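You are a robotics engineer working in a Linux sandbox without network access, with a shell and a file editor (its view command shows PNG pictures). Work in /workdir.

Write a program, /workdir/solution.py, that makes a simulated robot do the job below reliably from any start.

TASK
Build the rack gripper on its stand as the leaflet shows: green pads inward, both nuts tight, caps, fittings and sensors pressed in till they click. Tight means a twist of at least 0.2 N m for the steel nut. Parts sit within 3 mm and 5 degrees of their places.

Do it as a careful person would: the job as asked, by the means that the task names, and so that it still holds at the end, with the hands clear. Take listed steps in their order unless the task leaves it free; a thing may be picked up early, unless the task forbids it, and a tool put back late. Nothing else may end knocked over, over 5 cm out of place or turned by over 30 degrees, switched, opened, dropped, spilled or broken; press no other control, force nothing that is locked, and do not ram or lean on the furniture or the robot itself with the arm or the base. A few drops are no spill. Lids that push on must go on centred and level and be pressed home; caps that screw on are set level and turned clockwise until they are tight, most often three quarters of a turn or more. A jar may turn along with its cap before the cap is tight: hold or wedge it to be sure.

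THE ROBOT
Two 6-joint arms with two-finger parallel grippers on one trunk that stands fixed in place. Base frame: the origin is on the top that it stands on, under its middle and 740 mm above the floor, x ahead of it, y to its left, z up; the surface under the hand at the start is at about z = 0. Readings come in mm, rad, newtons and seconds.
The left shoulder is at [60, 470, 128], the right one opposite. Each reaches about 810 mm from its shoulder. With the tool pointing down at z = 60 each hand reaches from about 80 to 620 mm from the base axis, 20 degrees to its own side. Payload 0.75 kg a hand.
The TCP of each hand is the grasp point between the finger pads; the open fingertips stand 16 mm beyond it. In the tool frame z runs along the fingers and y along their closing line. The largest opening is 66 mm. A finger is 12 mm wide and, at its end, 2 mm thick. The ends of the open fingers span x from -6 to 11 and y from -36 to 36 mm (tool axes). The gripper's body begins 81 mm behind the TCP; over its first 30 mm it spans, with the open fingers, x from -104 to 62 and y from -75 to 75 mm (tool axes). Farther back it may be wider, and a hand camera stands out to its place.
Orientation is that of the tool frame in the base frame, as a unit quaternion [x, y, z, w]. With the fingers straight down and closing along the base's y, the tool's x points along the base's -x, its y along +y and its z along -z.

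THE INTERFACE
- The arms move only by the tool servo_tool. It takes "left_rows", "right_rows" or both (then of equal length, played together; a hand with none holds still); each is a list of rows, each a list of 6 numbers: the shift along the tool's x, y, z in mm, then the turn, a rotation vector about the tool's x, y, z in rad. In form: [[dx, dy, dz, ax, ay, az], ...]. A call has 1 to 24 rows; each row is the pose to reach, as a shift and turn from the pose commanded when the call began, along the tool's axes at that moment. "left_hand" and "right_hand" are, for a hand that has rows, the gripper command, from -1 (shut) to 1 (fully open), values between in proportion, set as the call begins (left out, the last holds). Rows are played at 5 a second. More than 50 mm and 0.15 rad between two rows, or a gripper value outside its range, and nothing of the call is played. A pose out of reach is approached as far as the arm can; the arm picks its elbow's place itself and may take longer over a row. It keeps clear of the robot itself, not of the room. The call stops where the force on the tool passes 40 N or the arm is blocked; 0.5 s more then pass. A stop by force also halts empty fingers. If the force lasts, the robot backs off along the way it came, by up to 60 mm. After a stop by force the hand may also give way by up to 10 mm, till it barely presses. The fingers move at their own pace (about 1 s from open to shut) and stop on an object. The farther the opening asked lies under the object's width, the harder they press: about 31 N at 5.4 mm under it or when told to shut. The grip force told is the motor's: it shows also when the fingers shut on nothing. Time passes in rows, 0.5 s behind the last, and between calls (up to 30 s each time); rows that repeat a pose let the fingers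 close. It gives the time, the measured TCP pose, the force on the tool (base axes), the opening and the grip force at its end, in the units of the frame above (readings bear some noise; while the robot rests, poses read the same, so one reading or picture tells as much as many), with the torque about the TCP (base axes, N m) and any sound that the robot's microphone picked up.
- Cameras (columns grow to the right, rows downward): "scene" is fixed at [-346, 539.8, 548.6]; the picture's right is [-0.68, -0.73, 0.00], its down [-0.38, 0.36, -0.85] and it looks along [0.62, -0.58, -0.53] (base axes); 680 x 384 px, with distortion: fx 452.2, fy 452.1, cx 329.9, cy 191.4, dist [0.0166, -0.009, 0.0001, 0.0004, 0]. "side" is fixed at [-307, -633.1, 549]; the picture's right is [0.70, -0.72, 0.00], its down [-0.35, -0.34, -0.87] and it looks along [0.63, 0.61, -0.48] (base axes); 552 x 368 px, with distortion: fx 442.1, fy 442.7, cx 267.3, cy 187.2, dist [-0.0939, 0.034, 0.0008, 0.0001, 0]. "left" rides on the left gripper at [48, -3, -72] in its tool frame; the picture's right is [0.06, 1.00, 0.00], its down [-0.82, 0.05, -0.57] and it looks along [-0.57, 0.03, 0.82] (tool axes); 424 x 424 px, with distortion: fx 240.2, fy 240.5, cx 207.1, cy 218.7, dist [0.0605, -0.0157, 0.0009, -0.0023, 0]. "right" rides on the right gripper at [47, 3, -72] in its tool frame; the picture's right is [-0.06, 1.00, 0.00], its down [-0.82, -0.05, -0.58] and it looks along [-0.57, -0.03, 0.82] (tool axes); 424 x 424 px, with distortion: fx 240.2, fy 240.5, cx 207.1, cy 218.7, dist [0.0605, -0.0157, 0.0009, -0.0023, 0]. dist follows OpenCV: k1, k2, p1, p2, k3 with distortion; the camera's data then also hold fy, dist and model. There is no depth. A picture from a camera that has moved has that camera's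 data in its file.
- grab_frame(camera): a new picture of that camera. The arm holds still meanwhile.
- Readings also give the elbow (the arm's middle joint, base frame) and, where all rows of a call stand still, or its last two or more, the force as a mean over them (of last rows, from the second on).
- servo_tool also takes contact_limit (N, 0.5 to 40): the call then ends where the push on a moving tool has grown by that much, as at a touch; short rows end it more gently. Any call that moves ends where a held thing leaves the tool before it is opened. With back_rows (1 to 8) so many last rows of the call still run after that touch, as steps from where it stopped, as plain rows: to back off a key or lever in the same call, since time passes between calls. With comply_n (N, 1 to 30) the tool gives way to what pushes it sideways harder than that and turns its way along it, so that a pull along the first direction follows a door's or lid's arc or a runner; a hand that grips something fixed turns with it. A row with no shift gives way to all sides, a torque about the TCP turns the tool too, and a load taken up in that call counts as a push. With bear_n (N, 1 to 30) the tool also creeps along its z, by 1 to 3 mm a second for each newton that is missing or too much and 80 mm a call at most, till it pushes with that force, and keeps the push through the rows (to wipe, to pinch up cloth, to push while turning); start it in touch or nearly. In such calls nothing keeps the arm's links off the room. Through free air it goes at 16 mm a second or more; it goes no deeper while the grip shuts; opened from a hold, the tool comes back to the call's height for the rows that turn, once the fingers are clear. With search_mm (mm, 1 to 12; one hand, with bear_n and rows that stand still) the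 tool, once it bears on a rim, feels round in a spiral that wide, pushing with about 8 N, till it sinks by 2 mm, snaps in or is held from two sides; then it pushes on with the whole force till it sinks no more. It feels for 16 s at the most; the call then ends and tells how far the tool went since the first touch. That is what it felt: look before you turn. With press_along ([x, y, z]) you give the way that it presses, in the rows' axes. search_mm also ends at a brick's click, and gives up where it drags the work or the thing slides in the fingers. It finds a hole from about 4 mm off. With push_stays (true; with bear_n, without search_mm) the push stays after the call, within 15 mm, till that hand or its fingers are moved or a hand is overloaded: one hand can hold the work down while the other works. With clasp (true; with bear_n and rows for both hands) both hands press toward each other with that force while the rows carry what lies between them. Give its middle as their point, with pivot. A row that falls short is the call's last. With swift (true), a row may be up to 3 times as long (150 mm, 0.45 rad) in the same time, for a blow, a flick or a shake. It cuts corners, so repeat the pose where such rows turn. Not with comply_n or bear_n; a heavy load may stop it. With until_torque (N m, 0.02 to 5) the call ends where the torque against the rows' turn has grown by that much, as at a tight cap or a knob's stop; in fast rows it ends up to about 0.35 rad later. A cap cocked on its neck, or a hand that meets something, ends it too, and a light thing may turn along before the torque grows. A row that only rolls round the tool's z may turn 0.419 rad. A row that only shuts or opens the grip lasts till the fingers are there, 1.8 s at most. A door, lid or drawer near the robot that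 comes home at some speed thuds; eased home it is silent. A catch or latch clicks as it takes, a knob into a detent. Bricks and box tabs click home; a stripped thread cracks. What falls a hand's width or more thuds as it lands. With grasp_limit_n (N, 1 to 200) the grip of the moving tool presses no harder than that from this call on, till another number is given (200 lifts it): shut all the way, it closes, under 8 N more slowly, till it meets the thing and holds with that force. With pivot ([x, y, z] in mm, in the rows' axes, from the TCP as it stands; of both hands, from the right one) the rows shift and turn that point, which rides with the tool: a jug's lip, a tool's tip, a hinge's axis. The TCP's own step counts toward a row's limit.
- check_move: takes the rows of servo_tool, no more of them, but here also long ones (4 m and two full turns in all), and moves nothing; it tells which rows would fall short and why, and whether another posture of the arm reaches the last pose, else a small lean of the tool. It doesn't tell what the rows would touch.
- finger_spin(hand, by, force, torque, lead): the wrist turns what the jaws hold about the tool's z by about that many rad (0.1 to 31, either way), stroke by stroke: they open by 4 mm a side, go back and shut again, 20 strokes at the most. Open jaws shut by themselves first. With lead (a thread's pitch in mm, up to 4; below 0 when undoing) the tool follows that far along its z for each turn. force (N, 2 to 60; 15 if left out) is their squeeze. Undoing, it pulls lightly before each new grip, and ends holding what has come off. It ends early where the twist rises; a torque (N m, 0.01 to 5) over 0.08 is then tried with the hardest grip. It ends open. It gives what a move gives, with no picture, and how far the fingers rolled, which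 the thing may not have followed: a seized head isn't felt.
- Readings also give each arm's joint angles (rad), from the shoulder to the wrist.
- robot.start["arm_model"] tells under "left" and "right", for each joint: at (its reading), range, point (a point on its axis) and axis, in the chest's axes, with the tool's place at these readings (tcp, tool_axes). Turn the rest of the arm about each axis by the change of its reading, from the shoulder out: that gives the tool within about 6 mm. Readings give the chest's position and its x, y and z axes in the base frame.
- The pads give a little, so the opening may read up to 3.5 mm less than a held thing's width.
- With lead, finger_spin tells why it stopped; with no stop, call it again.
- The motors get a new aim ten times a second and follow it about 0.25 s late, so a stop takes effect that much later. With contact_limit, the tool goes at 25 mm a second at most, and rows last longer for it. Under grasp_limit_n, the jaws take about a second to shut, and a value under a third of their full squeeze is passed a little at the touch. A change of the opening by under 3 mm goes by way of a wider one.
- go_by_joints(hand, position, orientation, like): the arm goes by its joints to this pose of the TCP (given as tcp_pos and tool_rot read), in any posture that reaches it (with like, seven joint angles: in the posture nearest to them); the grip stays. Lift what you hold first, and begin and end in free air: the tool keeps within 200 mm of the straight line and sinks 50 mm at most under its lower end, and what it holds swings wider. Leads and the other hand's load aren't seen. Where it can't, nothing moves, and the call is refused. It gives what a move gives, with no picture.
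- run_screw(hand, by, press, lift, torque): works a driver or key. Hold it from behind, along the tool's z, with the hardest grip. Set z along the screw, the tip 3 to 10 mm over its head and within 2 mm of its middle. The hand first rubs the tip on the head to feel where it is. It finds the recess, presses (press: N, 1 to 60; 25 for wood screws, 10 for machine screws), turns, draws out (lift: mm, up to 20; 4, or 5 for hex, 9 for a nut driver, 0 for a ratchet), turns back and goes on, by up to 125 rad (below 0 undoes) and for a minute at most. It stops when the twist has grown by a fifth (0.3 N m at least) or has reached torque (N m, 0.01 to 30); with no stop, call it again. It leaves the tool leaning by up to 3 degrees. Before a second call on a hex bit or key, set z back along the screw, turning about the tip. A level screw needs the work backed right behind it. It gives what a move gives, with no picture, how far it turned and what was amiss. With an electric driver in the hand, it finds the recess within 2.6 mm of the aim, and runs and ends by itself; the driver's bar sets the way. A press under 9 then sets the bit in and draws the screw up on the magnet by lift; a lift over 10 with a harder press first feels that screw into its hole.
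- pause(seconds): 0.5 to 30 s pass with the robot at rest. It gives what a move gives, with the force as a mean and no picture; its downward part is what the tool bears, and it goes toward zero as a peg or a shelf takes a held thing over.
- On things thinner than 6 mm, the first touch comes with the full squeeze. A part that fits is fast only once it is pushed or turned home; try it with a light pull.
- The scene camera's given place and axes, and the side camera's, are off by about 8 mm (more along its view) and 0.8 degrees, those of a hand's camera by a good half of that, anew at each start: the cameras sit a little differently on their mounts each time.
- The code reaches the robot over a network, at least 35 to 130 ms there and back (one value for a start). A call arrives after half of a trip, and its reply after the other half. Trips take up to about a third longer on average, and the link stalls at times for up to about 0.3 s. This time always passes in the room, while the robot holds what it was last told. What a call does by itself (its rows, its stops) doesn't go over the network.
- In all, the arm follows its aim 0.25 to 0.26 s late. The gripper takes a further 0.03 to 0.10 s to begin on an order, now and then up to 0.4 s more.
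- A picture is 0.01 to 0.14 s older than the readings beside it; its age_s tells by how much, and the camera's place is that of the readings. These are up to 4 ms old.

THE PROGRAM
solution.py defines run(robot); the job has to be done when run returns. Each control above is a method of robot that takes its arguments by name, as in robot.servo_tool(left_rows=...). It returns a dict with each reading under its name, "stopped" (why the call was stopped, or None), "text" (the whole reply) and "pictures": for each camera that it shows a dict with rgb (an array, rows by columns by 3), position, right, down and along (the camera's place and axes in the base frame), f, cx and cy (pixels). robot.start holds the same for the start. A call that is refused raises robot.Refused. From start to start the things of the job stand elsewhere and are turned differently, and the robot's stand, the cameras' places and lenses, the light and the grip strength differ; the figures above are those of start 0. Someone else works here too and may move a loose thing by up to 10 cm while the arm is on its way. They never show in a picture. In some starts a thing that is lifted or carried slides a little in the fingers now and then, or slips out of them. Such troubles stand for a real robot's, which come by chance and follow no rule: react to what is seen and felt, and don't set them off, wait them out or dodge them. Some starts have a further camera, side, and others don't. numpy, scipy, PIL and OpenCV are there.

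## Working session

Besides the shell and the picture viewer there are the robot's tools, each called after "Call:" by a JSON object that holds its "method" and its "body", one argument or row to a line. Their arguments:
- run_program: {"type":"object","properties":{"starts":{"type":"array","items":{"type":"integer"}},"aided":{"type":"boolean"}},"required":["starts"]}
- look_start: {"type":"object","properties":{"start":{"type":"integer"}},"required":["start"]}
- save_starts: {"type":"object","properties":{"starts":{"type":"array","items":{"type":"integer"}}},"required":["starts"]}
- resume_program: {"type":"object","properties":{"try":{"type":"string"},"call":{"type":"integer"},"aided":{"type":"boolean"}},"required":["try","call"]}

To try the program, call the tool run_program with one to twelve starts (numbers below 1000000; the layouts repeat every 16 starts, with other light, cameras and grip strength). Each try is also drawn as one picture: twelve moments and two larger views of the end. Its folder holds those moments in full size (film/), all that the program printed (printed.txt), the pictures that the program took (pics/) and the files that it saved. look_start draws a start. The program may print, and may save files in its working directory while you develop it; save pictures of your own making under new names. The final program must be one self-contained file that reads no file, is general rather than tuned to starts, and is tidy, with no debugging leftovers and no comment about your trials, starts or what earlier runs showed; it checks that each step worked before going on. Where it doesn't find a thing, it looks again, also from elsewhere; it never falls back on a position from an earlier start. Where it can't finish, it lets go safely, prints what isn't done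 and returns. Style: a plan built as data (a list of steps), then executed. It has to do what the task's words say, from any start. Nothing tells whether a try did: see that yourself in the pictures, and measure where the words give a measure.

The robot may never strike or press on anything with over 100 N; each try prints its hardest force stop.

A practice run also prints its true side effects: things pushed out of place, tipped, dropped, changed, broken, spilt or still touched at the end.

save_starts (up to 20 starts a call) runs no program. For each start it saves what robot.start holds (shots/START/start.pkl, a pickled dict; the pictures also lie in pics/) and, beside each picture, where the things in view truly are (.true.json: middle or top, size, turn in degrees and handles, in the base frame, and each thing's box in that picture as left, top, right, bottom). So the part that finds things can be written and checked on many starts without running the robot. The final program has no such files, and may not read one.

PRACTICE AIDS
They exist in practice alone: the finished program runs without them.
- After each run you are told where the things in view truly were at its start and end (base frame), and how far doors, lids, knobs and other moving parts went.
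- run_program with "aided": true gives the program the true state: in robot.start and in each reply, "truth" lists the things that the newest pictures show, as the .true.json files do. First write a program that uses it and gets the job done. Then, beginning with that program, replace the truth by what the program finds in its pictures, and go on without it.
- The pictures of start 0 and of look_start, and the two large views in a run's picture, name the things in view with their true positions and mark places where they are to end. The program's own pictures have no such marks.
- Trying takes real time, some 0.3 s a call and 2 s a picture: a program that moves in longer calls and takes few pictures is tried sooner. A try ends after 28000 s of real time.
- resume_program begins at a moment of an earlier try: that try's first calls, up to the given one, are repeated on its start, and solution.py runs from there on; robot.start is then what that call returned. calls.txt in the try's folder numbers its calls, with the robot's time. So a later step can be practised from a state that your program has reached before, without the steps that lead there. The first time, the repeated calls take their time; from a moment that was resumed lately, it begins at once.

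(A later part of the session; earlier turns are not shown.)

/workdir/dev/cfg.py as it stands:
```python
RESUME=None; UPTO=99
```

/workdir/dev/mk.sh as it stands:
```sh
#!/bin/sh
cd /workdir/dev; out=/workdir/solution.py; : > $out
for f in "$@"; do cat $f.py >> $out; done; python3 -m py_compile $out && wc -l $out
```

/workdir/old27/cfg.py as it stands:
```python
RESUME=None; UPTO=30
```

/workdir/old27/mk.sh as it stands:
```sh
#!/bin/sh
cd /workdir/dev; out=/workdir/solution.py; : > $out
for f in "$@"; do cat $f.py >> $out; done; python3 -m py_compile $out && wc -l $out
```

```bash
cd /workdir; ls; wc -l dev/*.py; cat dev/go.sh
```

```text
__pycache__
dev
old27
pics
runs
shots
solution.py
start0
v
   234 dev/arm.py
   173 dev/bench.py
   144 dev/calib.py
     1 dev/cfg.py
    93 dev/core.py
    11 dev/crop.py
    63 dev/dbg.py
    49 dev/env.py
    41 dev/fake.py
   149 dev/grasp.py
    44 dev/id2.py
    11 dev/lint.py
     9 dev/mem.py
    10 dev/off.py
    68 dev/parts.py
    94 dev/plan.py
    63 dev/room.py
   167 dev/seek.py
   102 dev/shape.py
    16 dev/st1.py
     5 dev/st2.py
     6 dev/st3.py
    23 dev/st4.py
    14 dev/st5.py
   136 dev/survey.py
    16 dev/sv.py
    14 dev/t1.py
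     9 dev/t10.py
     5 dev/t11.py
    19 dev/t12.py
    15 dev/t13.py
     4 dev/t3.py
    13 dev/t4.py
    19 dev/t5.py
     9 dev/t6.py
    25 dev/t7.py
     3 dev/t8.py
    19 dev/t9.py
   163 dev/view.py
   409 dev/work.py
    16 dev/x3.py
     7 dev/x4.py
     8 dev/x5.py
     4 dev/x6.py
  2503 total
#!/bin/sh
# go.sh RESUME UPTO [extra modules]
cd /workdir/dev; r=$1; u=$2; shift; shift
if [ "$r" = - ]; then echo "RESUME=None; UPTO=$u" > cfg.py; else echo "RESUME='/workdir/runs/$r'; UPTO=$u" > cfg.py; fi
./mk.sh core shape view parts arm calib room bench seek survey grasp work plan dbg cfg x4 "$@"
```

```bash
cd /workdir/dev; cat core.py shape.py view.py parts.py
```

```text
import re
from collections import Counter
from functools import cache
from itertools import chain, islice

import numpy as np
import cv2
from scipy.ndimage import distance_transform_edt
from scipy.spatial.transform import Rotation

FULL_OPENING = 66.0


# ---------------------------------------------------------------- geometry

def turn(vector):
    return cv2.Rodrigues(np.asarray(vector, float))[0]


def turn_vector(rotation):
    return Rotation.from_matrix(rotation).as_rotvec()


def about(axis, degrees):
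    return turn(np.eye(3)["xyz".index(axis)] * np.radians(degrees))


def pose(position=(0, 0, 0), rotation=None):
    result = np.eye(4)
    result[:3, 3] = position
    if rotation is not None:
        result[:3, :3] = rotation
    return result


def upright(x, y, z=0.0, yaw=0.0):
    return pose((x, y, z), about("z", yaw))


def raised(frame, height):
    return pose((0, 0, height)) @ frame


def inverse(frame):
    return pose(-frame[:3, :3].T @ frame[:3, 3], frame[:3, :3].T)


def carry(frame, points):
    return np.asarray(points, float) @ frame[:3, :3].T + frame[:3, 3]


def nudge(frame, step):
    """The frame shifted by step[:3] and turned by step[3:], both along its own axes."""
    return frame @ pose(step[:3], turn(step[3:]))


def difference(frame, other):
    """The step that nudges frame onto other."""
    relative = inverse(frame) @ other
    return np.r_[relative[:3, 3], turn_vector(relative[:3, :3])]


def yaw_of(frame):
    return np.degrees(np.arctan2(frame[1, 0] - frame[0, 1], frame[0, 0] + frame[1, 1]))


def tilt_of(frame):
    return np.degrees(np.arccos(np.clip(frame[2, 2], -1, 1)))


def wrap(degrees, period=360.0):
    return (degrees + period / 2) % period - period / 2


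def norm(vector):
    return float(np.linalg.norm(vector))


def first(items):
    return items[0]


def adjoint(frame):
    """Turns a nudge along the frame's axes into the same motion as shift at the origin and turn."""
    rotation, result = frame[:3, :3], np.zeros((6, 6))
    result[:3, :3] = result[3:, 3:] = rotation
    result[:3, 3:] = np.cross(frame[:3, 3], rotation.T).T
    return result


def camera_frame(picture):
    left, _, right = np.linalg.svd(np.array([picture["right"], picture["down"], picture["along"]], float).T)
    return pose(picture["position"], left @ right)


# ---------------------------------------------------------------- shapes

def box(x0, x1, y0, y1, z0, z1):
    return ("box", x0, x1, y0, y1, z0, z1)


def slab(length, width, z0, z1, x=0.0, y=0.0):
    return box(x - length / 2, x + length / 2, y - width / 2, y + width / 2, z0, z1)


def rod(diameter, z0, z1, x=0.0, y=0.0):
    return ("rod", x, y, diameter / 2, z0, z1)


class Shape:
    """A body made of boxes and upright rods, with the edges that it shows to a camera."""

    def __init__(self, solids, marks=(), step=2.5):
        self.boxes = np.array([s[1:] for s in solids if s[0] == "box"], float).reshape(-1, 6)
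        self.rods = np.array([s[1:] for s in solids if s[0] == "rod"], float).reshape(-1, 5)
        self.step = step
        points, tangents, across = [], [], []
        for outline, is_mark in [(s, False) for s in solids] + [(m, True) for m in marks]:
            for p, t, a in self._edges(outline, is_mark):
                points.append(p)
                tangents.append(t)
                across.append(a * (not is_mark))
        points, tangents, across = map(np.concatenate, (points, tangents, across))
        other = np.cross(tangents, across)
        filled = sum(self.holds(points + 0.1 * (i * across + j * other)).astype(int) for i in (-1, 1) for j in (-1, 1))
        keep = (filled % 2 == 1) | ~across.any(1)
        self.points, self.tangents = points[keep], tangents[keep]
        flanks = [np.c_[np.tile(r[:3], (len(t), 1)), r[3] + t * (r[4] - r[3])]
                  for r in self.rods for t in [self._spread(r[4] - r[3], 0.6)]]
        self.flanks = np.concatenate(flanks) if flanks else np.zeros((0, 4))
        self.low, self.high = points.min(0), points.max(0)

    def _spread(self, length, share=1.0):
        count = max(1, round(length / (self.step * share)))
        return (np.arange(count) + 0.5) / count

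    def _edges(self, outline, top_only):
        if outline[0] == "rod":
            _, x, y, radius, z0, z1 = outline
            for z in (z1,) if top_only else (z0, z1):
                angle = 2 * np.pi * self._spread(max(2 * np.pi * radius, 12 * self.step * 0.6), 0.6)
                out = np.c_[np.cos(angle), np.sin(angle), 0 * angle]
                yield [x, y, z] + radius * out, np.cross([0, 0, 1.0], out), out
            return
        limits = np.reshape(outline[1:], (3, 2)).astype(float)
        for axis in (0, 1) if top_only else (0, 1, 2):
            one, two = [k for k in range(3) if k != axis]
            for i in (0, 1):
                for j in (1,) if top_only else (0, 1):
                    t = self._spread(limits[axis, 1] - limits[axis, 0])
                    p = np.zeros((len(t), 3))
                    p[:, axis] = limits[axis, 0] + t * (limits[axis, 1] - limits[axis, 0])
                    p[:, one], p[:, two] = limits[one, i], limits[two, j]
                    yield p, np.tile(np.eye(3)[axis], (len(t), 1)), np.tile(np.eye(3)[one], (len(t), 1))

    def gap(self, points):
        """Distance of points from the body, zero inside it."""
        p = points[:, None]
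        outside = np.maximum(np.maximum(self.boxes[:, 0::2] - p, p - self.boxes[:, 1::2]), 0)
        radial = np.linalg.norm(p[..., :2] - self.rods[:, :2], axis=2) - self.rods[:, 2]
        axial = np.maximum(self.rods[:, 3] - p[..., 2], p[..., 2] - self.rods[:, 4])
        return np.c_[np.linalg.norm(outside, axis=2), np.hypot(np.maximum(radial, 0), np.maximum(axial, 0))].min(1)

    def holds(self, points):
        return self.gap(points) == 0

    def corners(self):
        """The corners of each solid."""
        angles = np.linspace(0, 2 * np.pi, 12, endpoint=False)
        return ([[(x, y, z) for x in limits[:2] for y in limits[2:4] for z in limits[4:]] for limits in self.boxes]
                + [[(x + r * np.cos(a), y + r * np.sin(a), z) for a in angles for z in ends] for x, y, r, *ends in self.rods])

    def hides(self, points, eye, grow=-0.2):
        """Which points lie behind the body, grown by some mm, as seen from the eye."""
        start, way = points[:, None], (eye - points)[:, None] + 1e-9
        a, b = (self.boxes[:, 0::2] - grow - start) / way, (self.boxes[:, 1::2] + grow - start) / way
        hidden = (np.maximum(np.minimum(a, b).max(2), 0) < np.minimum(np.maximum(a, b).min(2), 1)).any(1)
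        offset = start[..., :2] - self.rods[:, :2]
        square = (way[..., :2] ** 2).sum(2)
        middle = -(offset * way[..., :2]).sum(2) / square
        half = np.sqrt(np.maximum(middle ** 2 - ((offset ** 2).sum(2) - (self.rods[:, 2] + grow) ** 2) / square, 0))
        a, b = (self.rods[:, 3] - grow - start[..., 2]) / way[..., 2], (self.rods[:, 4] + grow - start[..., 2]) / way[..., 2]
        enter = np.maximum(np.maximum(middle - half, np.minimum(a, b)), 0)
        leave = np.minimum(np.minimum(middle + half, np.maximum(a, b)), 1)
        return hidden | (enter < leave).any(1)

    def outline(self, eye):
        """All edge points and their tangents, the flanks of the rods as seen from the eye included."""
        toward = eye[:2] - self.flanks[:, :2]
        angle = np.arctan2(toward[:, 1], toward[:, 0])
        side = np.arccos(np.minimum(self.flanks[:, 2] / (np.linalg.norm(toward, axis=1) + 1e-9), 1))
        flanks = [np.c_[self.flanks[:, :2] + self.flanks[:, 2:3] * np.c_[np.cos(a), np.sin(a)], self.flanks[:, 3]]
                  for a in (angle - side, angle + side)]
        return (np.concatenate([self.points] + flanks),
                np.concatenate([self.tangents, np.tile([0, 0, 1.0], (2 * len(self.flanks), 1))]))


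# ---------------------------------------------------------------- pictures

def spread(shift, degrees):
    """The covariance of a pose known within these shifts (mm) and turns (degrees) along its own axes."""
    return np.diag(np.r_[np.broadcast_to(shift, 3), np.radians(np.broadcast_to(degrees, 3))] ** 2)


class Match:
    """Where a body lies in a camera's frame, how exactly the picture tells that, and how well its edges agree."""

    def __init__(self, frame, information, score, count):
        self.frame, self.information, self.score, self.count = frame, information, score, count


class View:
    """An undistorted picture at twice its resolution, in which bodies are matched by their edges."""

    BINS = 12

    def __init__(self, picture):
        height, width = picture["rgb"].shape[:2]
        self.focus = np.array([picture["f"], picture.get("fy", picture["f"])], float)
        self.centre = np.array([picture["cx"], picture["cy"]], float)
        lens = np.array([[self.focus[0], 0, self.centre[0]], [0, self.focus[1], self.centre[1]], [0, 0, 1]])
        u, v = cv2.initUndistortRectifyMap(lens, np.array(picture.get("dist", np.zeros(5)), float), None,
                                           np.diag([2, 2, 1.0]) @ lens, (2 * width, 2 * height), cv2.CV_32FC1)
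        fine = cv2.remap(picture["rgb"].astype(np.float32), u, v, cv2.INTER_CUBIC, borderMode=cv2.BORDER_REPLICATE)
        self.inside = ((u > 1) & (v > 1) & (u < width - 2) & (v < height - 2))[::2, ::2]
        self.free = self.inside.copy()
        fine = cv2.GaussianBlur(fine, (0, 0), 1.1)
        self.rgb = np.ascontiguousarray(fine[::2, ::2])
        du, dv = cv2.Sobel(fine, -1, 1, 0, scale=0.25), cv2.Sobel(fine, -1, 0, 1, scale=0.25)
        total = np.ones((1, 3), np.float32)
        self.tensor = cv2.merge([cv2.transform(a * b, total) for a, b in ((du, du), (du, dv), (dv, dv))])
        self.noise = float(np.sqrt(np.median(self.tensor[::7, ::7, 0] + self.tensor[::7, ::7, 2]))) + 0.3
        self._responses = None

    def pixels(self, points):
        return points[..., :2] / np.maximum(points[..., 2:], 1) * self.focus + self.centre

    def rays(self, pixels):
        flat = (np.asarray(pixels, float) - self.centre) / self.focus
        return np.concatenate([flat, np.ones(flat.shape[:-1] + (1,))], -1)

    def shows(self, pixels):
        u, v = np.round(pixels).astype(int).T
        height, width = self.free.shape
        return (u >= 0) & (v >= 0) & (u < width) & (v < height) & self.free[v.clip(0, height - 1), u.clip(0, width - 1)]

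    def strength(self, tensor, normals):
        """How clearly the picture has an edge across these normals, from 0 to 1, and its slope."""
        across = np.maximum(tensor[..., 0] * normals[..., 0] ** 2 + tensor[..., 2] * normals[..., 1] ** 2
                            + 2 * tensor[..., 1] * normals[..., 0] * normals[..., 1], 0)
        aligned = across / (tensor[..., 0] + tensor[..., 2] + 1e-3)
        return across / (across + (2.5 * self.noise + 1) ** 2) * aligned ** 4, np.sqrt(across)

    def edges(self, shape, frame, screens=()):
        """The edge points of a body that the camera sees, with their pixels and normals."""
        eye = inverse(frame)[:3, 3]
        points, tangents = shape.outline(eye)
        seen = carry(frame, points)
        pixels = self.pixels(seen)
        along = self.pixels(seen + 0.1 * tangents @ frame[:3, :3].T) - pixels
        length = np.linalg.norm(along, axis=1)
        keep = np.flatnonzero(self.shows(pixels) & (seen[:, 2] > 20) & (length * seen[:, 2] > 0.03 * self.focus[0]))
        keep = keep[~shape.hides(points[keep], eye)]
        for screen, place, grow in screens:
            back = inverse(place)
            keep = keep[~screen.hides(carry(back, seen[keep]), back[:3, 3], grow)]
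        return points[keep], pixels[keep], along[keep, ::-1] * [-1, 1] / length[keep, None]

    def candidates(self, pixels, normals, reach, count):
        """The offsets and strengths of the clearest edges along each normal."""
        steps = np.arange(-reach - 0.5, reach + 0.51, 0.5)
        lines = pixels[:, None] + steps[:, None] * normals[:, None]
        at = (2 * lines).astype(np.float32)
        strength, slope = self.strength(cv2.remap(self.tensor, at[..., 0], at[..., 1], cv2.INTER_LINEAR), normals[:, None])
        before, here, after = slope[:, :-2], slope[:, 1:-1], slope[:, 2:]
        peak = (here >= before) & (here > after) & self.shows(lines[:, 1:-1].reshape(-1, 2)).reshape(here.shape)
        offsets = steps[1:-1] + 0.25 * (before - after) / np.minimum(before - 2 * here + after, -1e-6) * peak
        strength = strength[:, 1:-1] * peak
        best = np.argsort(-strength, axis=1)[:, :count]
        return np.take_along_axis(offsets, best, 1), np.take_along_axis(strength, best, 1)

    def slopes(self, frame, points, normals):
        """How far each edge point moves along its normal for each of the six nudges of the frame."""
        seen = carry(frame, points)
        pull = normals * self.focus / seen[:, 2:]
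        pull = np.c_[pull, -(pull * seen[:, :2]).sum(1) / seen[:, 2]] @ frame[:3, :3]
        return np.c_[pull, np.cross(points, pull)]

    def responses(self):
        if self._responses is None:
            tensor = cv2.GaussianBlur(self.tensor, (0, 0), 1.0)[::2, ::2]
            angles = np.pi * np.arange(self.BINS) / self.BINS
            self._responses = np.array([
                cv2.GaussianBlur(self.strength(tensor, np.array([np.cos(a), np.sin(a)], np.float32))[0] * self.free, (0, 0), 1.0)
                for a in angles], np.float32)
        return self._responses

    def slide(self, shape, frame, reach, screens=()):
        """Slides a body's outline over the picture; gives the best score and the frame that has it."""
        _, pixels, normals = self.edges(shape, frame, screens)
        if len(pixels) < 12:
            return 0.0, frame
        pick = np.linspace(0, len(pixels) - 1, min(len(pixels), 160)).astype(int)
        bins = np.round(np.arctan2(normals[pick, 1], normals[pick, 0]) * self.BINS / np.pi).astype(int) % self.BINS
        responses = self.responses()
        height, width = responses.shape[1:]
        total = np.zeros((2 * reach + 1, 2 * reach + 1), np.float32)
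        for k, (u, v) in zip(bins, np.round(pixels[pick]).astype(int)):
            u0, v0, u1, v1 = max(u - reach, 0), max(v - reach, 0), min(u + reach + 1, width), min(v + reach + 1, height)
            total[v0 - v + reach:v1 - v + reach, u0 - u + reach:u1 - u + reach] += responses[k, v0:v1, u0:u1]
        v, u = np.unravel_index(total.argmax(), total.shape)
        old, new = self.rays([pixels.mean(0), pixels.mean(0) + (u - reach, v - reach)])
        return float(total[v, u]) / len(pick), pose(rotation=turn(np.cross(old / norm(old), new / norm(new)))) @ frame

    def match(self, shape, guess, covariance, screens=(), start=None, reaches=(8, 3, 2), tries=48):
        """Fits a body to the picture near a guess of its frame that has this covariance."""
        frame, prior = guess if start is None else start, np.linalg.inv(covariance)
        random = np.random.default_rng(0)
        for round_, reach in enumerate(reaches):
            points, pixels, normals = self.edges(shape, frame, screens)
            if len(points) < 12:
                return Match(guess, np.zeros((6, 6)), 0.0, 0)
            offsets, strengths = self.candidates(pixels, normals, reach, 5 if reach > 3 else 2)
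            slopes = self.slopes(frame, points, normals)
            share = 1 / np.sqrt(1 + (len(points) / 60) ** 2)
            back = difference(frame, guess)
            steps = np.zeros((1, 6))
            if round_ == 0 and tries > 1:
                within = np.linalg.inv(prior + slopes.T @ slopes / len(points) / (0.45 * reach) ** 2)
                steps = np.r_[steps, random.standard_normal((tries - 1, 6)) @ np.linalg.cholesky(within).T]
            squares = (slopes[:, :, None] * slopes[:, None]).reshape(-1, 36)
            for blur in np.geomspace(max(0.3 * reach, 0.5), 0.5, 7 if round_ == 0 else 4):
                misses = offsets - (steps @ slopes.T)[..., None]
                near = strengths * np.exp(-0.5 * (misses / blur) ** 2)
                weights = near / (near.sum(2, keepdims=True) + 0.2) * share / blur ** 2
                information = (weights.sum(2) @ squares).reshape(-1, 6, 6)
                steps = np.linalg.solve(information + prior, ((weights * offsets).sum(2) @ slopes + prior @ back)[..., None])[..., 0]
            scores = (strengths * np.exp(-0.5 * ((offsets - (steps @ slopes.T)[..., None]) / 0.7) ** 2)).max(2).mean(1)
            best = np.argmax(scores * len(points) * share - 0.25 * (((steps - back) @ prior) * (steps - back)).sum(1))
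            frame = nudge(frame, steps[best])
        return Match(frame, information[best], float(scores[best]), len(points))

    def locate(self, shape, guess, covariance, screens=(), coarse=None):
        """Fits a body whose frame is known within this covariance, from as many first guesses as that calls for."""
        points, pixels, normals = self.edges(shape, guess, screens)
        if len(points) < 12:
            return self.match(shape, guess, covariance, screens)
        slopes = self.slopes(guess, points, normals)
        doubt = lambda rows: np.sqrt((rows @ covariance * rows).sum(1).mean())
        if doubt(slopes) < 3:
            return self.match(shape, guess, covariance, screens, reaches=(int(np.clip(3 * doubt(slopes) + 1, 4, 9)), 3, 2))
        unshifted = doubt(slopes - normals @ np.linalg.lstsq(normals, slopes, rcond=None)[0])
        steps = np.random.default_rng(0).standard_normal((int(np.clip(4 * unshifted ** 2, 1, 60)), 6)) @ np.linalg.cholesky(covariance).T
        steps[0] = 0
        reach = int(np.clip(4.5 * doubt(slopes), 8, 60))
        starts = sorted((self.slide(coarse or shape, nudge(guess, step), reach, screens) for step in steps), key=lambda s: -s[0])
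        matches = [self.match(shape, guess, covariance, screens, start, (8, 4, 2, 2)) for _, start in starts[:3]]
        return max(matches, key=lambda match: match.score * match.count ** 0.5)


# ---------------------------------------------------------------- the parts

BOTH = (-1, 1)
TIPPED = (about("y", 90), about("y", 180))
SIDEWAYS = (about("x", 90), about("x", -90))


class Grip:
    """Where the pads meet a part, how wide it is there, and by which yaw their closing line is off its y axis."""

    def __init__(self, pinch, width, yaw=0):
        self.pinch, self.width, self.yaw = np.array(pinch, float), width, yaw

    def fits(self, opening):
        return -4 < opening - self.width < 2

    def opening(self, spare):
        return min(self.width + spare, FULL_OPENING)


class Kind:
    """A kind of part: its shape, how often it repeats in a full turn (0 if round), its grips and its rests on the table.

    The first grip is the one to mount it with; the first rest is upright and the others follow from the ways it may fall.
    """

    def __init__(self, name, solids, marks=(), repeats=1, grips=(), falls=(), step=2.0):
        self.name, self.repeats, self.grips = name, repeats, grips
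        self.shape, self.coarse = Shape(solids, marks, step), Shape(solids, marks, 2.5 * step)
        self.height = self.shape.high[2]
        self.rests = [pose()] + [self.on_table(rotation) for rotation in falls]

    def on_table(self, rotation):
        """The frame in which the part, turned this way, touches the table around the origin."""
        points = self.shape.points @ rotation.T
        return pose(-np.r_[(points.min(0) + points.max(0))[:2] / 2, points[:, 2].min()], rotation)


STAND = Kind("stand", [slab(200, 120, 4, 14), slab(79.5, 45.4, 14, 34)] + [rod(5.8, 34, 80, 28 * k) for k in BOTH], [], 2, step=3.5)
PLATE = Kind("wrist plate", [slab(84, 50, 0, 10)], [rod(7.2, 0, 10, 28 * k) for k in BOTH], 2,
             [Grip((x, 0, 6.5), 50) for x in (0, 22)], step=2.5)
COVER = Kind("cover", [slab(92, 52, 0, 8)], [rod(7.3, 0, 8, 28 * k) for k in BOTH] + [rod(16, 0, 8)], 2,
             [Grip((x, 0, 6.5), 52) for x in (0, 22)], step=2.5)
HOUSING = Kind("housing",
               [slab(180, 52, 0, 7.8), rod(4.9, 7.8, 15.6)]
               + [s for k in BOTH for s in (box(-90, 90, *sorted((19.1 * k, 26 * k)), 7.8, 18), slab(4.2, 38.2, 7.8, 18, 87.9 * k),
                                            slab(28.4, 11.8, 7.8, 18, 25.5 * k))]
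               + [slab(27.6, 28.8, 0, 12.7, 69.8 * i, 40.4 * j) for i in BOTH for j in BOTH],
               [rod(7.4, 0, 18, 28 * k) for k in BOTH]
               + [rod(d, 0, 12.7, 70 * i, 42 * j) for i in BOTH for j in BOTH for d in (22.8, 18.1, 10.8 if j > 0 else 7.9)],
               1, [Grip((0, 0, 11), 52)], step=3.0)
JAW = Kind("jaw", [box(26.5, 58.5, -18.5, 18.5, 0, 21.5), box(-58.5, 26.5, 8.5, 18.5, 0, 9.5),
                   slab(10, 10, 21.5, 30.5, 36.5), rod(6, 30.5, 39.5, 36.5)], [], 1,
           [Grip((33, 0, 19), 37), Grip((42.5, 0, 17), 32, 90), Grip((5, 13.5, 6.5), 10)], SIDEWAYS)
FINGER = Kind("finger", [box(-20.5, 20.5, -12, 12, 0, 10), box(14, 20.5, -12, 12, 10, 75.5), box(3.5, 20.5, -12, 12, 75.5, 79),
                         box(9.7, 14, -11.4, 11.4, 45.7, 75.5)], [slab(10.6, 10.6, 0, 10, -8.5)], 1,
              [Grip((-7, 0, 6.5), 24), Grip((15, 0, 55), 24), Grip((12, 0, 75), 17, 90)],
              (about("y", 90), about("y", -109.2), *SIDEWAYS))
PINION = Kind("pinion", [rod(14, 0, 19.8)], [rod(14, 0, 10), rod(12, 0, 21), rod(5.5, 0, 0)], 0,
              [Grip((0, 0, 17.5), 14), Grip((0, 0, 10), 14)], TIPPED, 1.5)
NUT = Kind("nut", [rod(12, 0, 3.5), rod(27.1, 3.5, 16)], [rod(6.6, 0, 16)] * 4, 0, [Grip((0, 0, 9), 27)], TIPPED)
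CAP = Kind("cap", [rod(16, 0, 15.4)], [rod(7, 0, 0)], 0, [Grip((0, 0, 10), 16), Grip((0, 0, 7.5), 16)], TIPPED, 1.5)
FITTING = Kind("fitting", [rod(6.6, 0, 8.5), rod(17.1, 8.5, 20.8), rod(15.2, 20.8, 28)], [rod(6.1, 0, 28)], 0,
               [Grip((0, 0, 18.5), 17), Grip((0, 0, 14), 17)], TIPPED, 1.5)
SENSOR = Kind("sensor", [rod(9.6, 0, 11), rod(17, 11, 15), rod(12.9, 15, 39.7)], [rod(12.9, 0, 33)], 0,
              [Grip((0, 0, 24), 13)], [about("y", 95)], 1.5)
```

```bash
cd /workdir/dev; cat arm.py calib.py room.py
```

```text
# ---------------------------------------------------------------- arms

DOWN = np.diag([-1.0, 1.0, -1.0])
JOINT_LOW = np.array([-2.9, -1.7, 0.2, -2.8, 0.3, -2.95])
JOINT_HIGH = np.array([2.9, 1.17, 2.95, 2.8, 2.12, 2.95])
FRICTION_LAG = np.array([3.0, 18.0, 10.0, 4.5, 6.0, 4.5]) * 1e-3
LEAST_STEP = np.array([3.0, 12.0, 6.0, 0.0, 0.0, 4.0]) * 1e-3
HAND_LENGTH = 199.8
PAD = np.array([3.0, 0.0, 11.0])


class Trouble(Exception):
    """A step did not work."""


def tool_down(yaw=0.0, lean=0.0):
    """The tool's rotation with its camera looking toward yaw and its fingers leaning that way."""
    return about("z", yaw) @ about("y", -lean) @ DOWN


class Arm:
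    """One arm: its joints as read and as commanded, and the corrections that give its true pose."""

    def __init__(self, robot, side, sounds):
        self.robot, self.side = robot, side
        self.shoulder = np.array([60.0, 470.0 if side == "left" else -470.0, 128.0])
        self.base, self.offsets = pose(self.shoulder), np.zeros(6)
        self.sounds, self.adrift = sounds, True
        self.read(robot.start)
        self.aim = self.joints.copy()
        self.mount = inverse(self.read_pose(self.joints)) @ camera_frame(robot.start["pictures"][side])
        self.sag, self.parked = np.array([0, 10.5, 6, 0, 1, 0]) * 1e-3, False
        self.load = self.grip = None

    @staticmethod
    def links(q):
        """The frames of the upper arm, the forearm, the wrist and the tool, from the shoulder."""
        upper = pose(rotation=turn([0, 0, q[0]]) @ turn([0, q[1], 0]))
        fore = upper @ pose((60, 0, 300), turn([0, q[2], 0]))
        wrist = fore @ pose((0, 0, 300), turn([0, 0, q[3]]) @ turn([0, q[4], 0]))
        return upper, fore, wrist, wrist @ pose((0, 0, HAND_LENGTH), turn([0, 0, q[5]]))

    @staticmethod
    def joints_for(frame):
        """The joint angles for a tool frame given from the shoulder; the arm is straight if it is too far."""
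        wrist = frame[:3, 3] - HAND_LENGTH * frame[:3, 2]
        far, upper = norm(wrist), np.hypot(60, 300)
        azimuth, slope = np.arctan2(wrist[1], wrist[0]), np.arctan2(np.hypot(*wrist[:2]), wrist[2])
        raised = slope - np.arccos(np.clip((upper ** 2 + far ** 2 - 300 ** 2) / (2 * upper * far), -1, 1)) - np.arctan2(60, 300)
        fore = slope + np.arccos(np.clip((300 ** 2 + far ** 2 - upper ** 2) / (600 * far), -1, 1))
        rest = (turn([0, 0, azimuth]) @ turn([0, fore, 0])).T @ frame[:3, :3]
        return np.array([azimuth, raised, fore - raised, np.arctan2(rest[1, 2], rest[0, 2]),
                         np.arccos(np.clip(rest[2, 2], -1, 1)), np.arctan2(rest[2, 1], -rest[2, 0])])

    def read_pose(self, q):
        return pose(self.shoulder) @ self.links(q)[3]

    def read_joints(self, frame):
        return self.joints_for(pose(-self.shoulder) @ frame)

    def tool(self, q=None):
        return self.base @ self.links((self.joints if q is None else q) + self.offsets)[3]

    def solve(self, frame):
        return self.joints_for(inverse(self.base) @ frame) - self.offsets

    def reaches(self, frame, least_bend=0.42):
        q = self.solve(frame)
        return bool((q > JOINT_LOW).all() and (q < JOINT_HIGH).all() and q[2] + self.offsets[2] > least_bend)

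    def drawn_in(self, frame):
        """The frame moved toward the shoulder as far as the arm needs to reach it."""
        wrist = frame[:3, 3] - HAND_LENGTH * frame[:3, 2] - self.shoulder
        spare = np.sqrt(max(585 ** 2 - wrist[2] ** 2, 100 ** 2)) / norm(wrist[:2])
        return pose(np.r_[wrist[:2] * min(spare - 1, 0), 0]) @ frame

    def twists(self, q):
        """How each joint moves the tool, as columns of shift at the origin and turn."""
        upper, fore, wrist, tool = (self.base @ link for link in self.links(q + self.offsets))
        axes = np.array([self.base[:3, 2], upper[:3, 1], fore[:3, 1], fore[:3, 2], wrist[:3, 1], tool[:3, 2]])
        points = np.array([link[:3, 3] for link in (upper, upper, fore, fore, wrist, tool)])
        return np.c_[np.cross(points, axes), axes].T

    def read(self, reply):
        value = lambda name: reply[f"{self.side}_{name}"]
        self.joints = self.read_joints(pose(value("tcp_pos"), Rotation.from_quat(value("tool_rot")).as_matrix()))
        self.force, self.torque = np.array(value("ft_force")), np.array(value("ft_torque"))
        self.opening, self.reply = value("grip_width"), reply
        self.sounds += re.findall("snap|click|pop", " ".join(re.findall("heard:.*", reply["text"])))

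    def as_steps(self, rows):
        origin = self.read_pose(self.aim)
        return np.array([difference(origin, self.read_pose(q)) for q in rows])

    def allows(self, corners):
        """Asks the robot whether the arm can go through these joint angles without meeting it or a joint's end."""
        rows = self.rows([self.aim] + corners, 40)
        steps = self.as_steps([rows[k] for k in np.linspace(len(rows) - 1, 0, min(len(rows), 24)).astype(int)[::-1]])
        for before, step in zip(steps, steps[1:]):
            if norm(step[3:] - before[3:]) > np.pi:
                step[3:] *= 1 - 2 * np.pi / norm(step[3:])
        try:
            text = self.robot.check_move(**{self.side + "_rows": steps.tolist()})["text"]
        except self.robot.Refused:
            return True
        if "fall short" in text: say('   BARRED', self.side, self.tool(corners[-1])[:3, 3], text[:150], text[-100:])
        return "fall short" not in text

    def holds_load(self):
        return self.grip.fits(self.opening)

    def play(self, rows, opening=None, **options):
        """Plays rows of joint angles; tells whether all of them were reached."""
        if opening is not None:
            options[self.side + "_hand"] = float(np.clip(2 * opening / FULL_OPENING - 1, -1, 1))
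        for batch in (rows[k:k + 24] for k in range(0, len(rows), 24)):
            self.read(self.robot.servo_tool(**{self.side + "_rows": self.as_steps(batch).tolist()}, **options))
            self.aim = np.array(batch[-1])
            stopped = bool(self.reply["stopped"]) or "out of reach" in self.reply["text"]
            if stopped or "bear_n" in options:
                self.aim, self.adrift = self.joints.copy(), True
            if self.load and not self.holds_load():
                raise Trouble(f"the {self.load.kind.name} slipped out of the hand")
            if stopped:
                return False
        return True

    def relaxed(self):
        """The command that just bears the arm's own weight where it is."""
        return self.joints - self.lag(self.joints, 0.1 * np.sign(self.solve(raised(self.tool(), 3)) - self.joints))

    def anchor(self):
        """Sets the commanded pose in absolute terms again, after a call that chose its own."""
        if self.adrift:
            aim = self.relaxed()
            frame = self.read_pose(aim)
            try:
                self.read(self.robot.go_by_joints(hand=self.side, position=frame[:3, 3].tolist(),
                                                  orientation=Rotation.from_matrix(frame[:3, :3]).as_quat().tolist()))
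            except self.robot.Refused:
                return
            self.aim, self.adrift = aim, False

    def rows(self, corners, stride):
        """Rows from the first of these joint angles through the others, each at most a stride long."""
        path = corners[:1]
        for corner in corners[1:]:
            path += list(np.linspace(path[-1], np.clip(corner, JOINT_LOW - 0.04, JOINT_HIGH + 0.04), 9)[1:])
        frames = [self.read_pose(q) for q in path]
        steps = np.array([difference(a, b) for a, b in zip(frames, frames[1:])])
        lengths = np.maximum(np.linalg.norm(steps[:, :3], axis=1) / stride, np.linalg.norm(steps[:, 3:], axis=1) / 0.14)
        along = np.r_[0, np.cumsum(lengths + 1e-9)]
        marks = np.linspace(0, along[-1], int(np.ceil(along[-1])) + 1)[1:]
        return list(np.array([np.interp(marks, along, column) for column in np.array(path).T]).T)

    def line(self, start, end):
        """Joint angles along the straight way between two tool frames."""
        way = difference(start, end)
        count = int(norm(way[:3]) / 20) + 1
        return [self.solve(self.drawn_in(nudge(start, way * (k + 1) / count))) for k in range(count)]

    def lag(self, q, way):
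        """How far the joints trail their command when they move that way: their sag and their friction."""
        return self.sag + np.eye(6)[1] * 7.3e-5 * (60 * np.cos(q[1]) + 300 * np.sin(q[1])) - way * FRICTION_LAG

    def leading(self, goal, point):
        """The command that brings a point of the tool to its goal against friction; sticky joints are spared small steps."""
        q, lag = self.solve(goal), self.joints - self.aim
        way = q - self.joints
        sliding = np.sign(way) * (lag - self.lag(q, np.sign(way))) < 0.6 * FRICTION_LAG
        spared = np.abs(way) < np.where(sliding, 0.3, 1) * LEAST_STEP
        moves = np.diag([1, 1, 0.3, 50, 50, 50]) @ adjoint(pose(-carry(goal, point))) @ self.twists(q)
        way[~spared] = np.linalg.lstsq(moves[:, ~spared], moves @ way, rcond=None)[0]
        edge = self.lag(q, np.sign(way) * np.minimum(0.6 + np.abs(way) / (8 * FRICTION_LAG), 0.9))
        lag = np.where(way > 0, np.minimum(lag, edge), np.maximum(lag, edge))
        return np.where(spared | (np.abs(way) < 0.001), self.aim, self.joints + way - lag)

    def roll(self, angle, pace=0.4, opening=None, **options):
        """Turns the last joint alone to an angle, by so many rad a row."""
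        rows = list(np.linspace(self.aim, np.r_[self.aim[:5], angle], int(abs(angle - self.aim[5]) / pace) + 2)[1:])
        return self.play(rows + rows[-1:], opening, **options)

    def follow(self, legs, opening=None):
        """Goes along legs, each some joint angles and a stride, with the command leading by the friction; halts between them."""
        here, rows = self.joints, [self.aim]
        for corners, stride in legs:
            aims = rows[-1:]
            for there in corners:
                way = np.clip((there - here) / 0.01, -0.85, 0.85)
                aims += [here - self.lag(here, way), there - self.lag(there, way)]
                here = there
            rows += self.rows(aims, stride) + aims[-1:]
        return self.play(rows[1:], opening)

    def rise(self, height):
        self.anchor()
        self.follow([(self.line(self.tool(), raised(self.tool(), height)), 12)])

    def shut(self):
        self.play([self.aim] * 6, 0)

    def release(self, opening):
        self.play([self.aim if self.adrift else self.relaxed()] * 3, opening)

    def rest(self):
        self.read(self.robot.pause(seconds=0.5))

    def picture(self):
        self.rest()
        return self.robot.grab_frame(camera=self.side)["pictures"][self.side]

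    def miss(self, goal, point):
        """How far a point of the tool is off its goal, across and in height, and how far the tool is turned off it."""
        tool = self.tool()
        way = carry(goal, point) - carry(tool, point)
        return np.array([norm(way[:2]), abs(way[2]), np.degrees(norm(turn_vector(goal[:3, :3] @ tool[:3, :3].T)))])

    def step(self, goal, point=PAD, stride=8, **options):
        """One step toward a tool frame; the joints that slide in it show how far they sag."""
        self.anchor()
        before, rows = self.joints, self.rows([self.aim, self.leading(goal, point)], stride)
        done, moved = self.play(rows + rows[-1:], **options), self.joints - before
        surprise = np.clip(self.joints - self.aim - self.lag(self.joints, np.sign(moved)), -FRICTION_LAG, FRICTION_LAG)
        self.sag = self.sag + 0.3 * surprise * (np.abs(moved) > 0.005) * done
        return done

    def settle(self, goal, point=PAD, within=(0.7, 1.5, 0.7), tries=7):
        """Steps toward a tool frame until the miss is within these bounds."""
        for _ in range(tries):
            if (self.miss(goal, point) < within).all() or not self.step(goal, point):
                break
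        return self.miss(goal, point)


# ---------------------------------------------------------------- calibration

FINGER_CORNERS = np.array([[8.7, 0, 15.8], [-0.75, -0.1, 15.7], [8.7, 2.5, 15.8], [-0.75, 2.5, 15.7], [-17.3, 7.3, -55.3],
                           [-23.7, 6.6, -51.5], [22.9, 18.3, -39.8], [20.4, 5.6, -39.5], [28.1, 5, -48.7], [21.5, 6.2, -60.5]])
FINGER_EDGES = (([11.24, 0.03, 16.13], [-1.69, -0.12, 15.81], 0.25, 0.85, 6),
                ([1.05, -0.7, 22.5], [-17.92, 4.56, -29.82], 0.15, 0.95, 22),
                ([-0.78, 2.68, -9.8], [-19.04, 7.77, -60.17], 0.1, 0.9, 12),
                ([9.84, 4.56, 9.7], [17.76, 22.11, -30.18], 0.05, 0.7, 14))
ARM_DOUBT = np.r_[np.radians([3, 2, 2, 3.5, 3.5, 3.5]), [4] * 3, np.radians([0.6] * 3), [4] * 3, np.radians([0.6] * 3)]
JOINT_PLAY = np.array([2.5, 4, 4, 5, 5, 5]) * 1e-3
MATCH_NOISE = spread(0.15, 0.05)


def both_fingers(points, opening):
    return [(points + (0, opening / 2, 0)) * (1, side, 1) for side in BOTH]


class Fingers:
    """The edges of the gripper's fingers, which tell where the camera sits on the hand."""

    def __init__(self, opening):
        points = np.concatenate([np.add(a, np.outer(np.linspace(t0, t1, n), np.subtract(b, a))) for a, b, t0, t1, n in FINGER_EDGES])
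        tangents = np.concatenate([[np.subtract(b, a) / norm(np.subtract(b, a))] * n for a, b, _, _, n in FINGER_EDGES])
        self.points, self.tangents = np.concatenate(both_fingers(points, opening)), np.concatenate(both_fingers(tangents, 0))

    def outline(self, eye):
        return self.points, self.tangents

    def hides(self, points, eye):
        return np.zeros(len(points), bool)


class Shot(View):
    """A picture from a hand, with the fingers masked out."""

    def __init__(self, arm, picture):
        super().__init__(picture)
        self.arm, self.joints, self.opening = arm, arm.joints.copy(), arm.opening
        self.mask_fingers()

    def mask_fingers(self):
        hidden = np.zeros(self.free.shape, np.uint8)
        for corners in both_fingers(FINGER_CORNERS, self.opening):
            cv2.fillConvexPoly(hidden, cv2.convexHull(self.pixels(carry(inverse(self.arm.mount), corners)).round().astype(np.int32)), 1)
        self.free = self.inside & (cv2.dilate(hidden, np.ones((7, 7), np.uint8)) == 0)
        self._responses = None

    def unmask(self):
        self.free, self._responses = self.inside, None

    @property
    def camera(self):
        return self.arm.tool(self.joints) @ self.arm.mount


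class Thing:
    """A body whose frame is tracked: in the base frame, or in the tool frame of the arm that carries it."""

    def __init__(self, kind):
        self.kind, self.frame, self.carrier = kind, None, None


class Tracker:
    """A Kalman filter over the errors of the arms (joint offsets, base, camera mount, play) and the frames of the things."""

    def __init__(self, arms):
        self.columns, self.covariance = {}, np.zeros((0, 0))
        self.play, self.last_joints = {arm: np.zeros(6) for arm in arms}, {arm: arm.joints for arm in arms}
        for arm in arms:
            self._start(arm, np.diag(np.r_[ARM_DOUBT, JOINT_PLAY] ** 2))

    def _start(self, owner, covariance):
        if owner not in self.columns:
            self.columns[owner] = len(self.covariance) + np.arange(len(covariance))
            self.covariance = np.pad(self.covariance, (0, len(covariance)))
        own = self.columns[owner]
        self.covariance[own], self.covariance[:, own] = 0, 0
        self.covariance[np.ix_(own, own)] = covariance

    def put(self, thing, frame, covariance, carrier=None, base=None):
        """Starts to track a thing afresh; its frame may be given from a base, whose errors it then shares."""
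        thing.frame, thing.carrier = frame if base is None else base.frame @ frame, carrier
        self._start(thing, covariance)
        if base is not None:
            shared = np.eye(len(self.covariance))
            shared[np.ix_(self.columns[thing], self.columns[base])] = adjoint(inverse(frame))
            self.covariance = shared @ self.covariance @ shared.T

    def loosen(self, thing, covariance):
        self.covariance[np.ix_(self.columns[thing], self.columns[thing])] += covariance

    def moved(self, arm):
        """Forgets as much of the play in an arm's joints as its move since the last picture calls for."""
        kept = 0.93 * np.exp(-norm((arm.joints - self.last_joints[arm]) * (1, 1, 1, 1, 1, 0.3)) / 0.5)
        offsets, play = self.columns[arm][:6], self.columns[arm][18:]
        self.covariance[play] *= kept
        self.covariance[:, play] *= kept
        self.covariance[play, play] += (1 - kept ** 2) * JOINT_PLAY ** 2
        self.covariance[offsets, offsets] += (1 - kept ** 2) * (0.15 * JOINT_PLAY) ** 2
        arm.offsets = arm.offsets - (1 - kept) * self.play[arm]
        self.play[arm], self.last_joints[arm] = kept * self.play[arm], arm.joints

    def expect(self, shot, thing):
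        """The frame in which a picture should show a thing, how that depends on the errors, and its covariance."""
        arm, slopes = shot.arm, np.zeros((6, len(self.covariance)))
        if thing.carrier is arm:
            seen = inverse(arm.mount) @ thing.frame
            slopes[:, self.columns[arm][12:18]] = -adjoint(inverse(seen))
        else:
            seen, twists = inverse(shot.camera) @ thing.frame, arm.twists(shot.joints)
            slopes[:, self.columns[arm]] = -adjoint(inverse(thing.frame)) @ np.c_[twists, adjoint(arm.base), adjoint(shot.camera), twists]
        if thing in self.columns:
            slopes[:, self.columns[thing]] = np.eye(6)
        return seen, slopes, slopes @ self.covariance @ slopes.T + MATCH_NOISE

    def learn(self, shot, thing, match):
        seen, slopes, covariance = self.expect(shot, thing)
        prior = np.linalg.inv(covariance)
        gain = self.covariance @ slopes.T @ prior
        step = gain @ difference(seen, match.frame)
        self.covariance -= gain @ (covariance - np.linalg.inv(prior + match.information)) @ gain.T
        self.covariance = (self.covariance + self.covariance.T) / 2
        for owner, columns in self.columns.items():
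            own = step[columns]
            if owner in self.play:
                owner.offsets, self.play[owner] = owner.offsets + own[:6] + own[18:], self.play[owner] + own[18:]
                owner.base, owner.mount = nudge(owner.base, own[6:12]), nudge(owner.mount, own[12:18])
            else:
                owner.frame = nudge(owner.frame, own)

    def learn_mount(self, shot):
        """Finds the fingers in a picture, which tells where the camera sits; tells whether that worked."""
        fingers, shape = Thing(None), Fingers(shot.opening)
        fingers.frame, fingers.carrier = np.eye(4), shot.arm
        guess, _, covariance = self.expect(shot, fingers)
        shot.unmask()
        starts = [guess] + [pose(6 * side * way) @ guess for way in np.eye(3) for side in BOTH]
        match = max((shot.match(shape, guess, covariance, (), start, (14, 7, 3, 2), 60) for start in starts), key=lambda m: m.score)
        if match.score > 0.62:
            self.learn(shot, fingers, match)
        shot.mask_fingers()
        return match.score > 0.62


# ---------------------------------------------------------------- room for the hands

MAST_FOOT = Shape([rod(106, 0, 52), rod(80, 52, 115)], step=50)
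MAST = Shape([rod(44, 0, 480)], step=50)
ARM_FOOT = Shape([rod(226, 0, 22), rod(125, 22, 85), rod(100, 85, 190), box(-205, -60, -55, 55, 0, 65)], step=50)
LEAFLET = Shape([box(0, 3, -210, 210, 0, 297)], step=12)
HOLDER = Shape([slab(136, 32, 0, 18)], step=4)


class Hull:
    """A body given by the filled cells of a grid."""

    def __init__(self, filled, corner, cell):
        self.corner, self.cell = np.array(corner, float), np.array(cell, float)
        self.low, self.high = self.corner, self.corner + self.cell * filled.shape
        self.gaps = np.float32(distance_transform_edt(~filled, cell)) if filled.any() else np.full(filled.shape, np.inf)

    def gap(self, points):
        cells = np.round((points - self.corner) / self.cell)
        within = cells.clip(0, np.array(self.gaps.shape) - 1)
        return self.gaps[tuple(within.astype(int).T)] + np.linalg.norm((cells - within) * self.cell, axis=1)


def skin(low, high, step):
    """Points on the faces of a box."""
    axes = [np.linspace(a, b, int(np.ceil((b - a) / step)) + 1) for a, b in zip(low, high)]
    points = np.stack(np.meshgrid(*axes), -1).reshape(-1, 3)
    return points[((points == low) | (points == high)).any(1)]


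def finger_skin():
    levels = np.array([[16.3, -2, 10, 2.2], [10, -5, 11, 4.5], [-2, -8, 14, 9.5], [-40, -21, 24, 19], [-52, -25, 29, 19], [-81, -25, 29, 19]])
    rings = []
    for z in np.r_[16.3:-10:-3.5, -14:-82:-7]:
        x0, x1, thick = (np.interp(-z, -levels[:, 0], levels[:, k]) for k in (1, 2, 3))
        inner = np.interp(-z, (-16, 50), (0, 5.5))
        rings.append(skin((x0, inner, z), (x1, max(thick, inner), z), 5 if z > -10 else 10))
    return np.concatenate(rings)


FINGER_SKIN = finger_skin()
PALM_SKIN = np.concatenate([skin((-25, -75, -112), (25, 75, -72), 13), skin((-104, -28, -135), (-25, 28, -84), 14),
                            skin((30, -15, -100), (62, 15, -62), 11), skin((-36, -36, -235), (36, 36, -112), 24)])


def hand_skin(opening):
    return np.concatenate(both_fingers(FINGER_SKIN, opening) + [PALM_SKIN])


def clearance(points, bodies, enough=30.0):
    """The least distance of the points from the bodies, each a shape and its frame."""
    for shape, frame in bodies:
        local = carry(inverse(frame), points)
        near = local[((local > shape.low - enough) & (local < shape.high + enough)).all(1)]
        if len(near):
            enough = min(enough, shape.gap(near).min())
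    return enough


def swept(points, height):
    return np.concatenate([points + (0, 0, z) for z in np.linspace(0, height, int(height // 16) + 2)])
```

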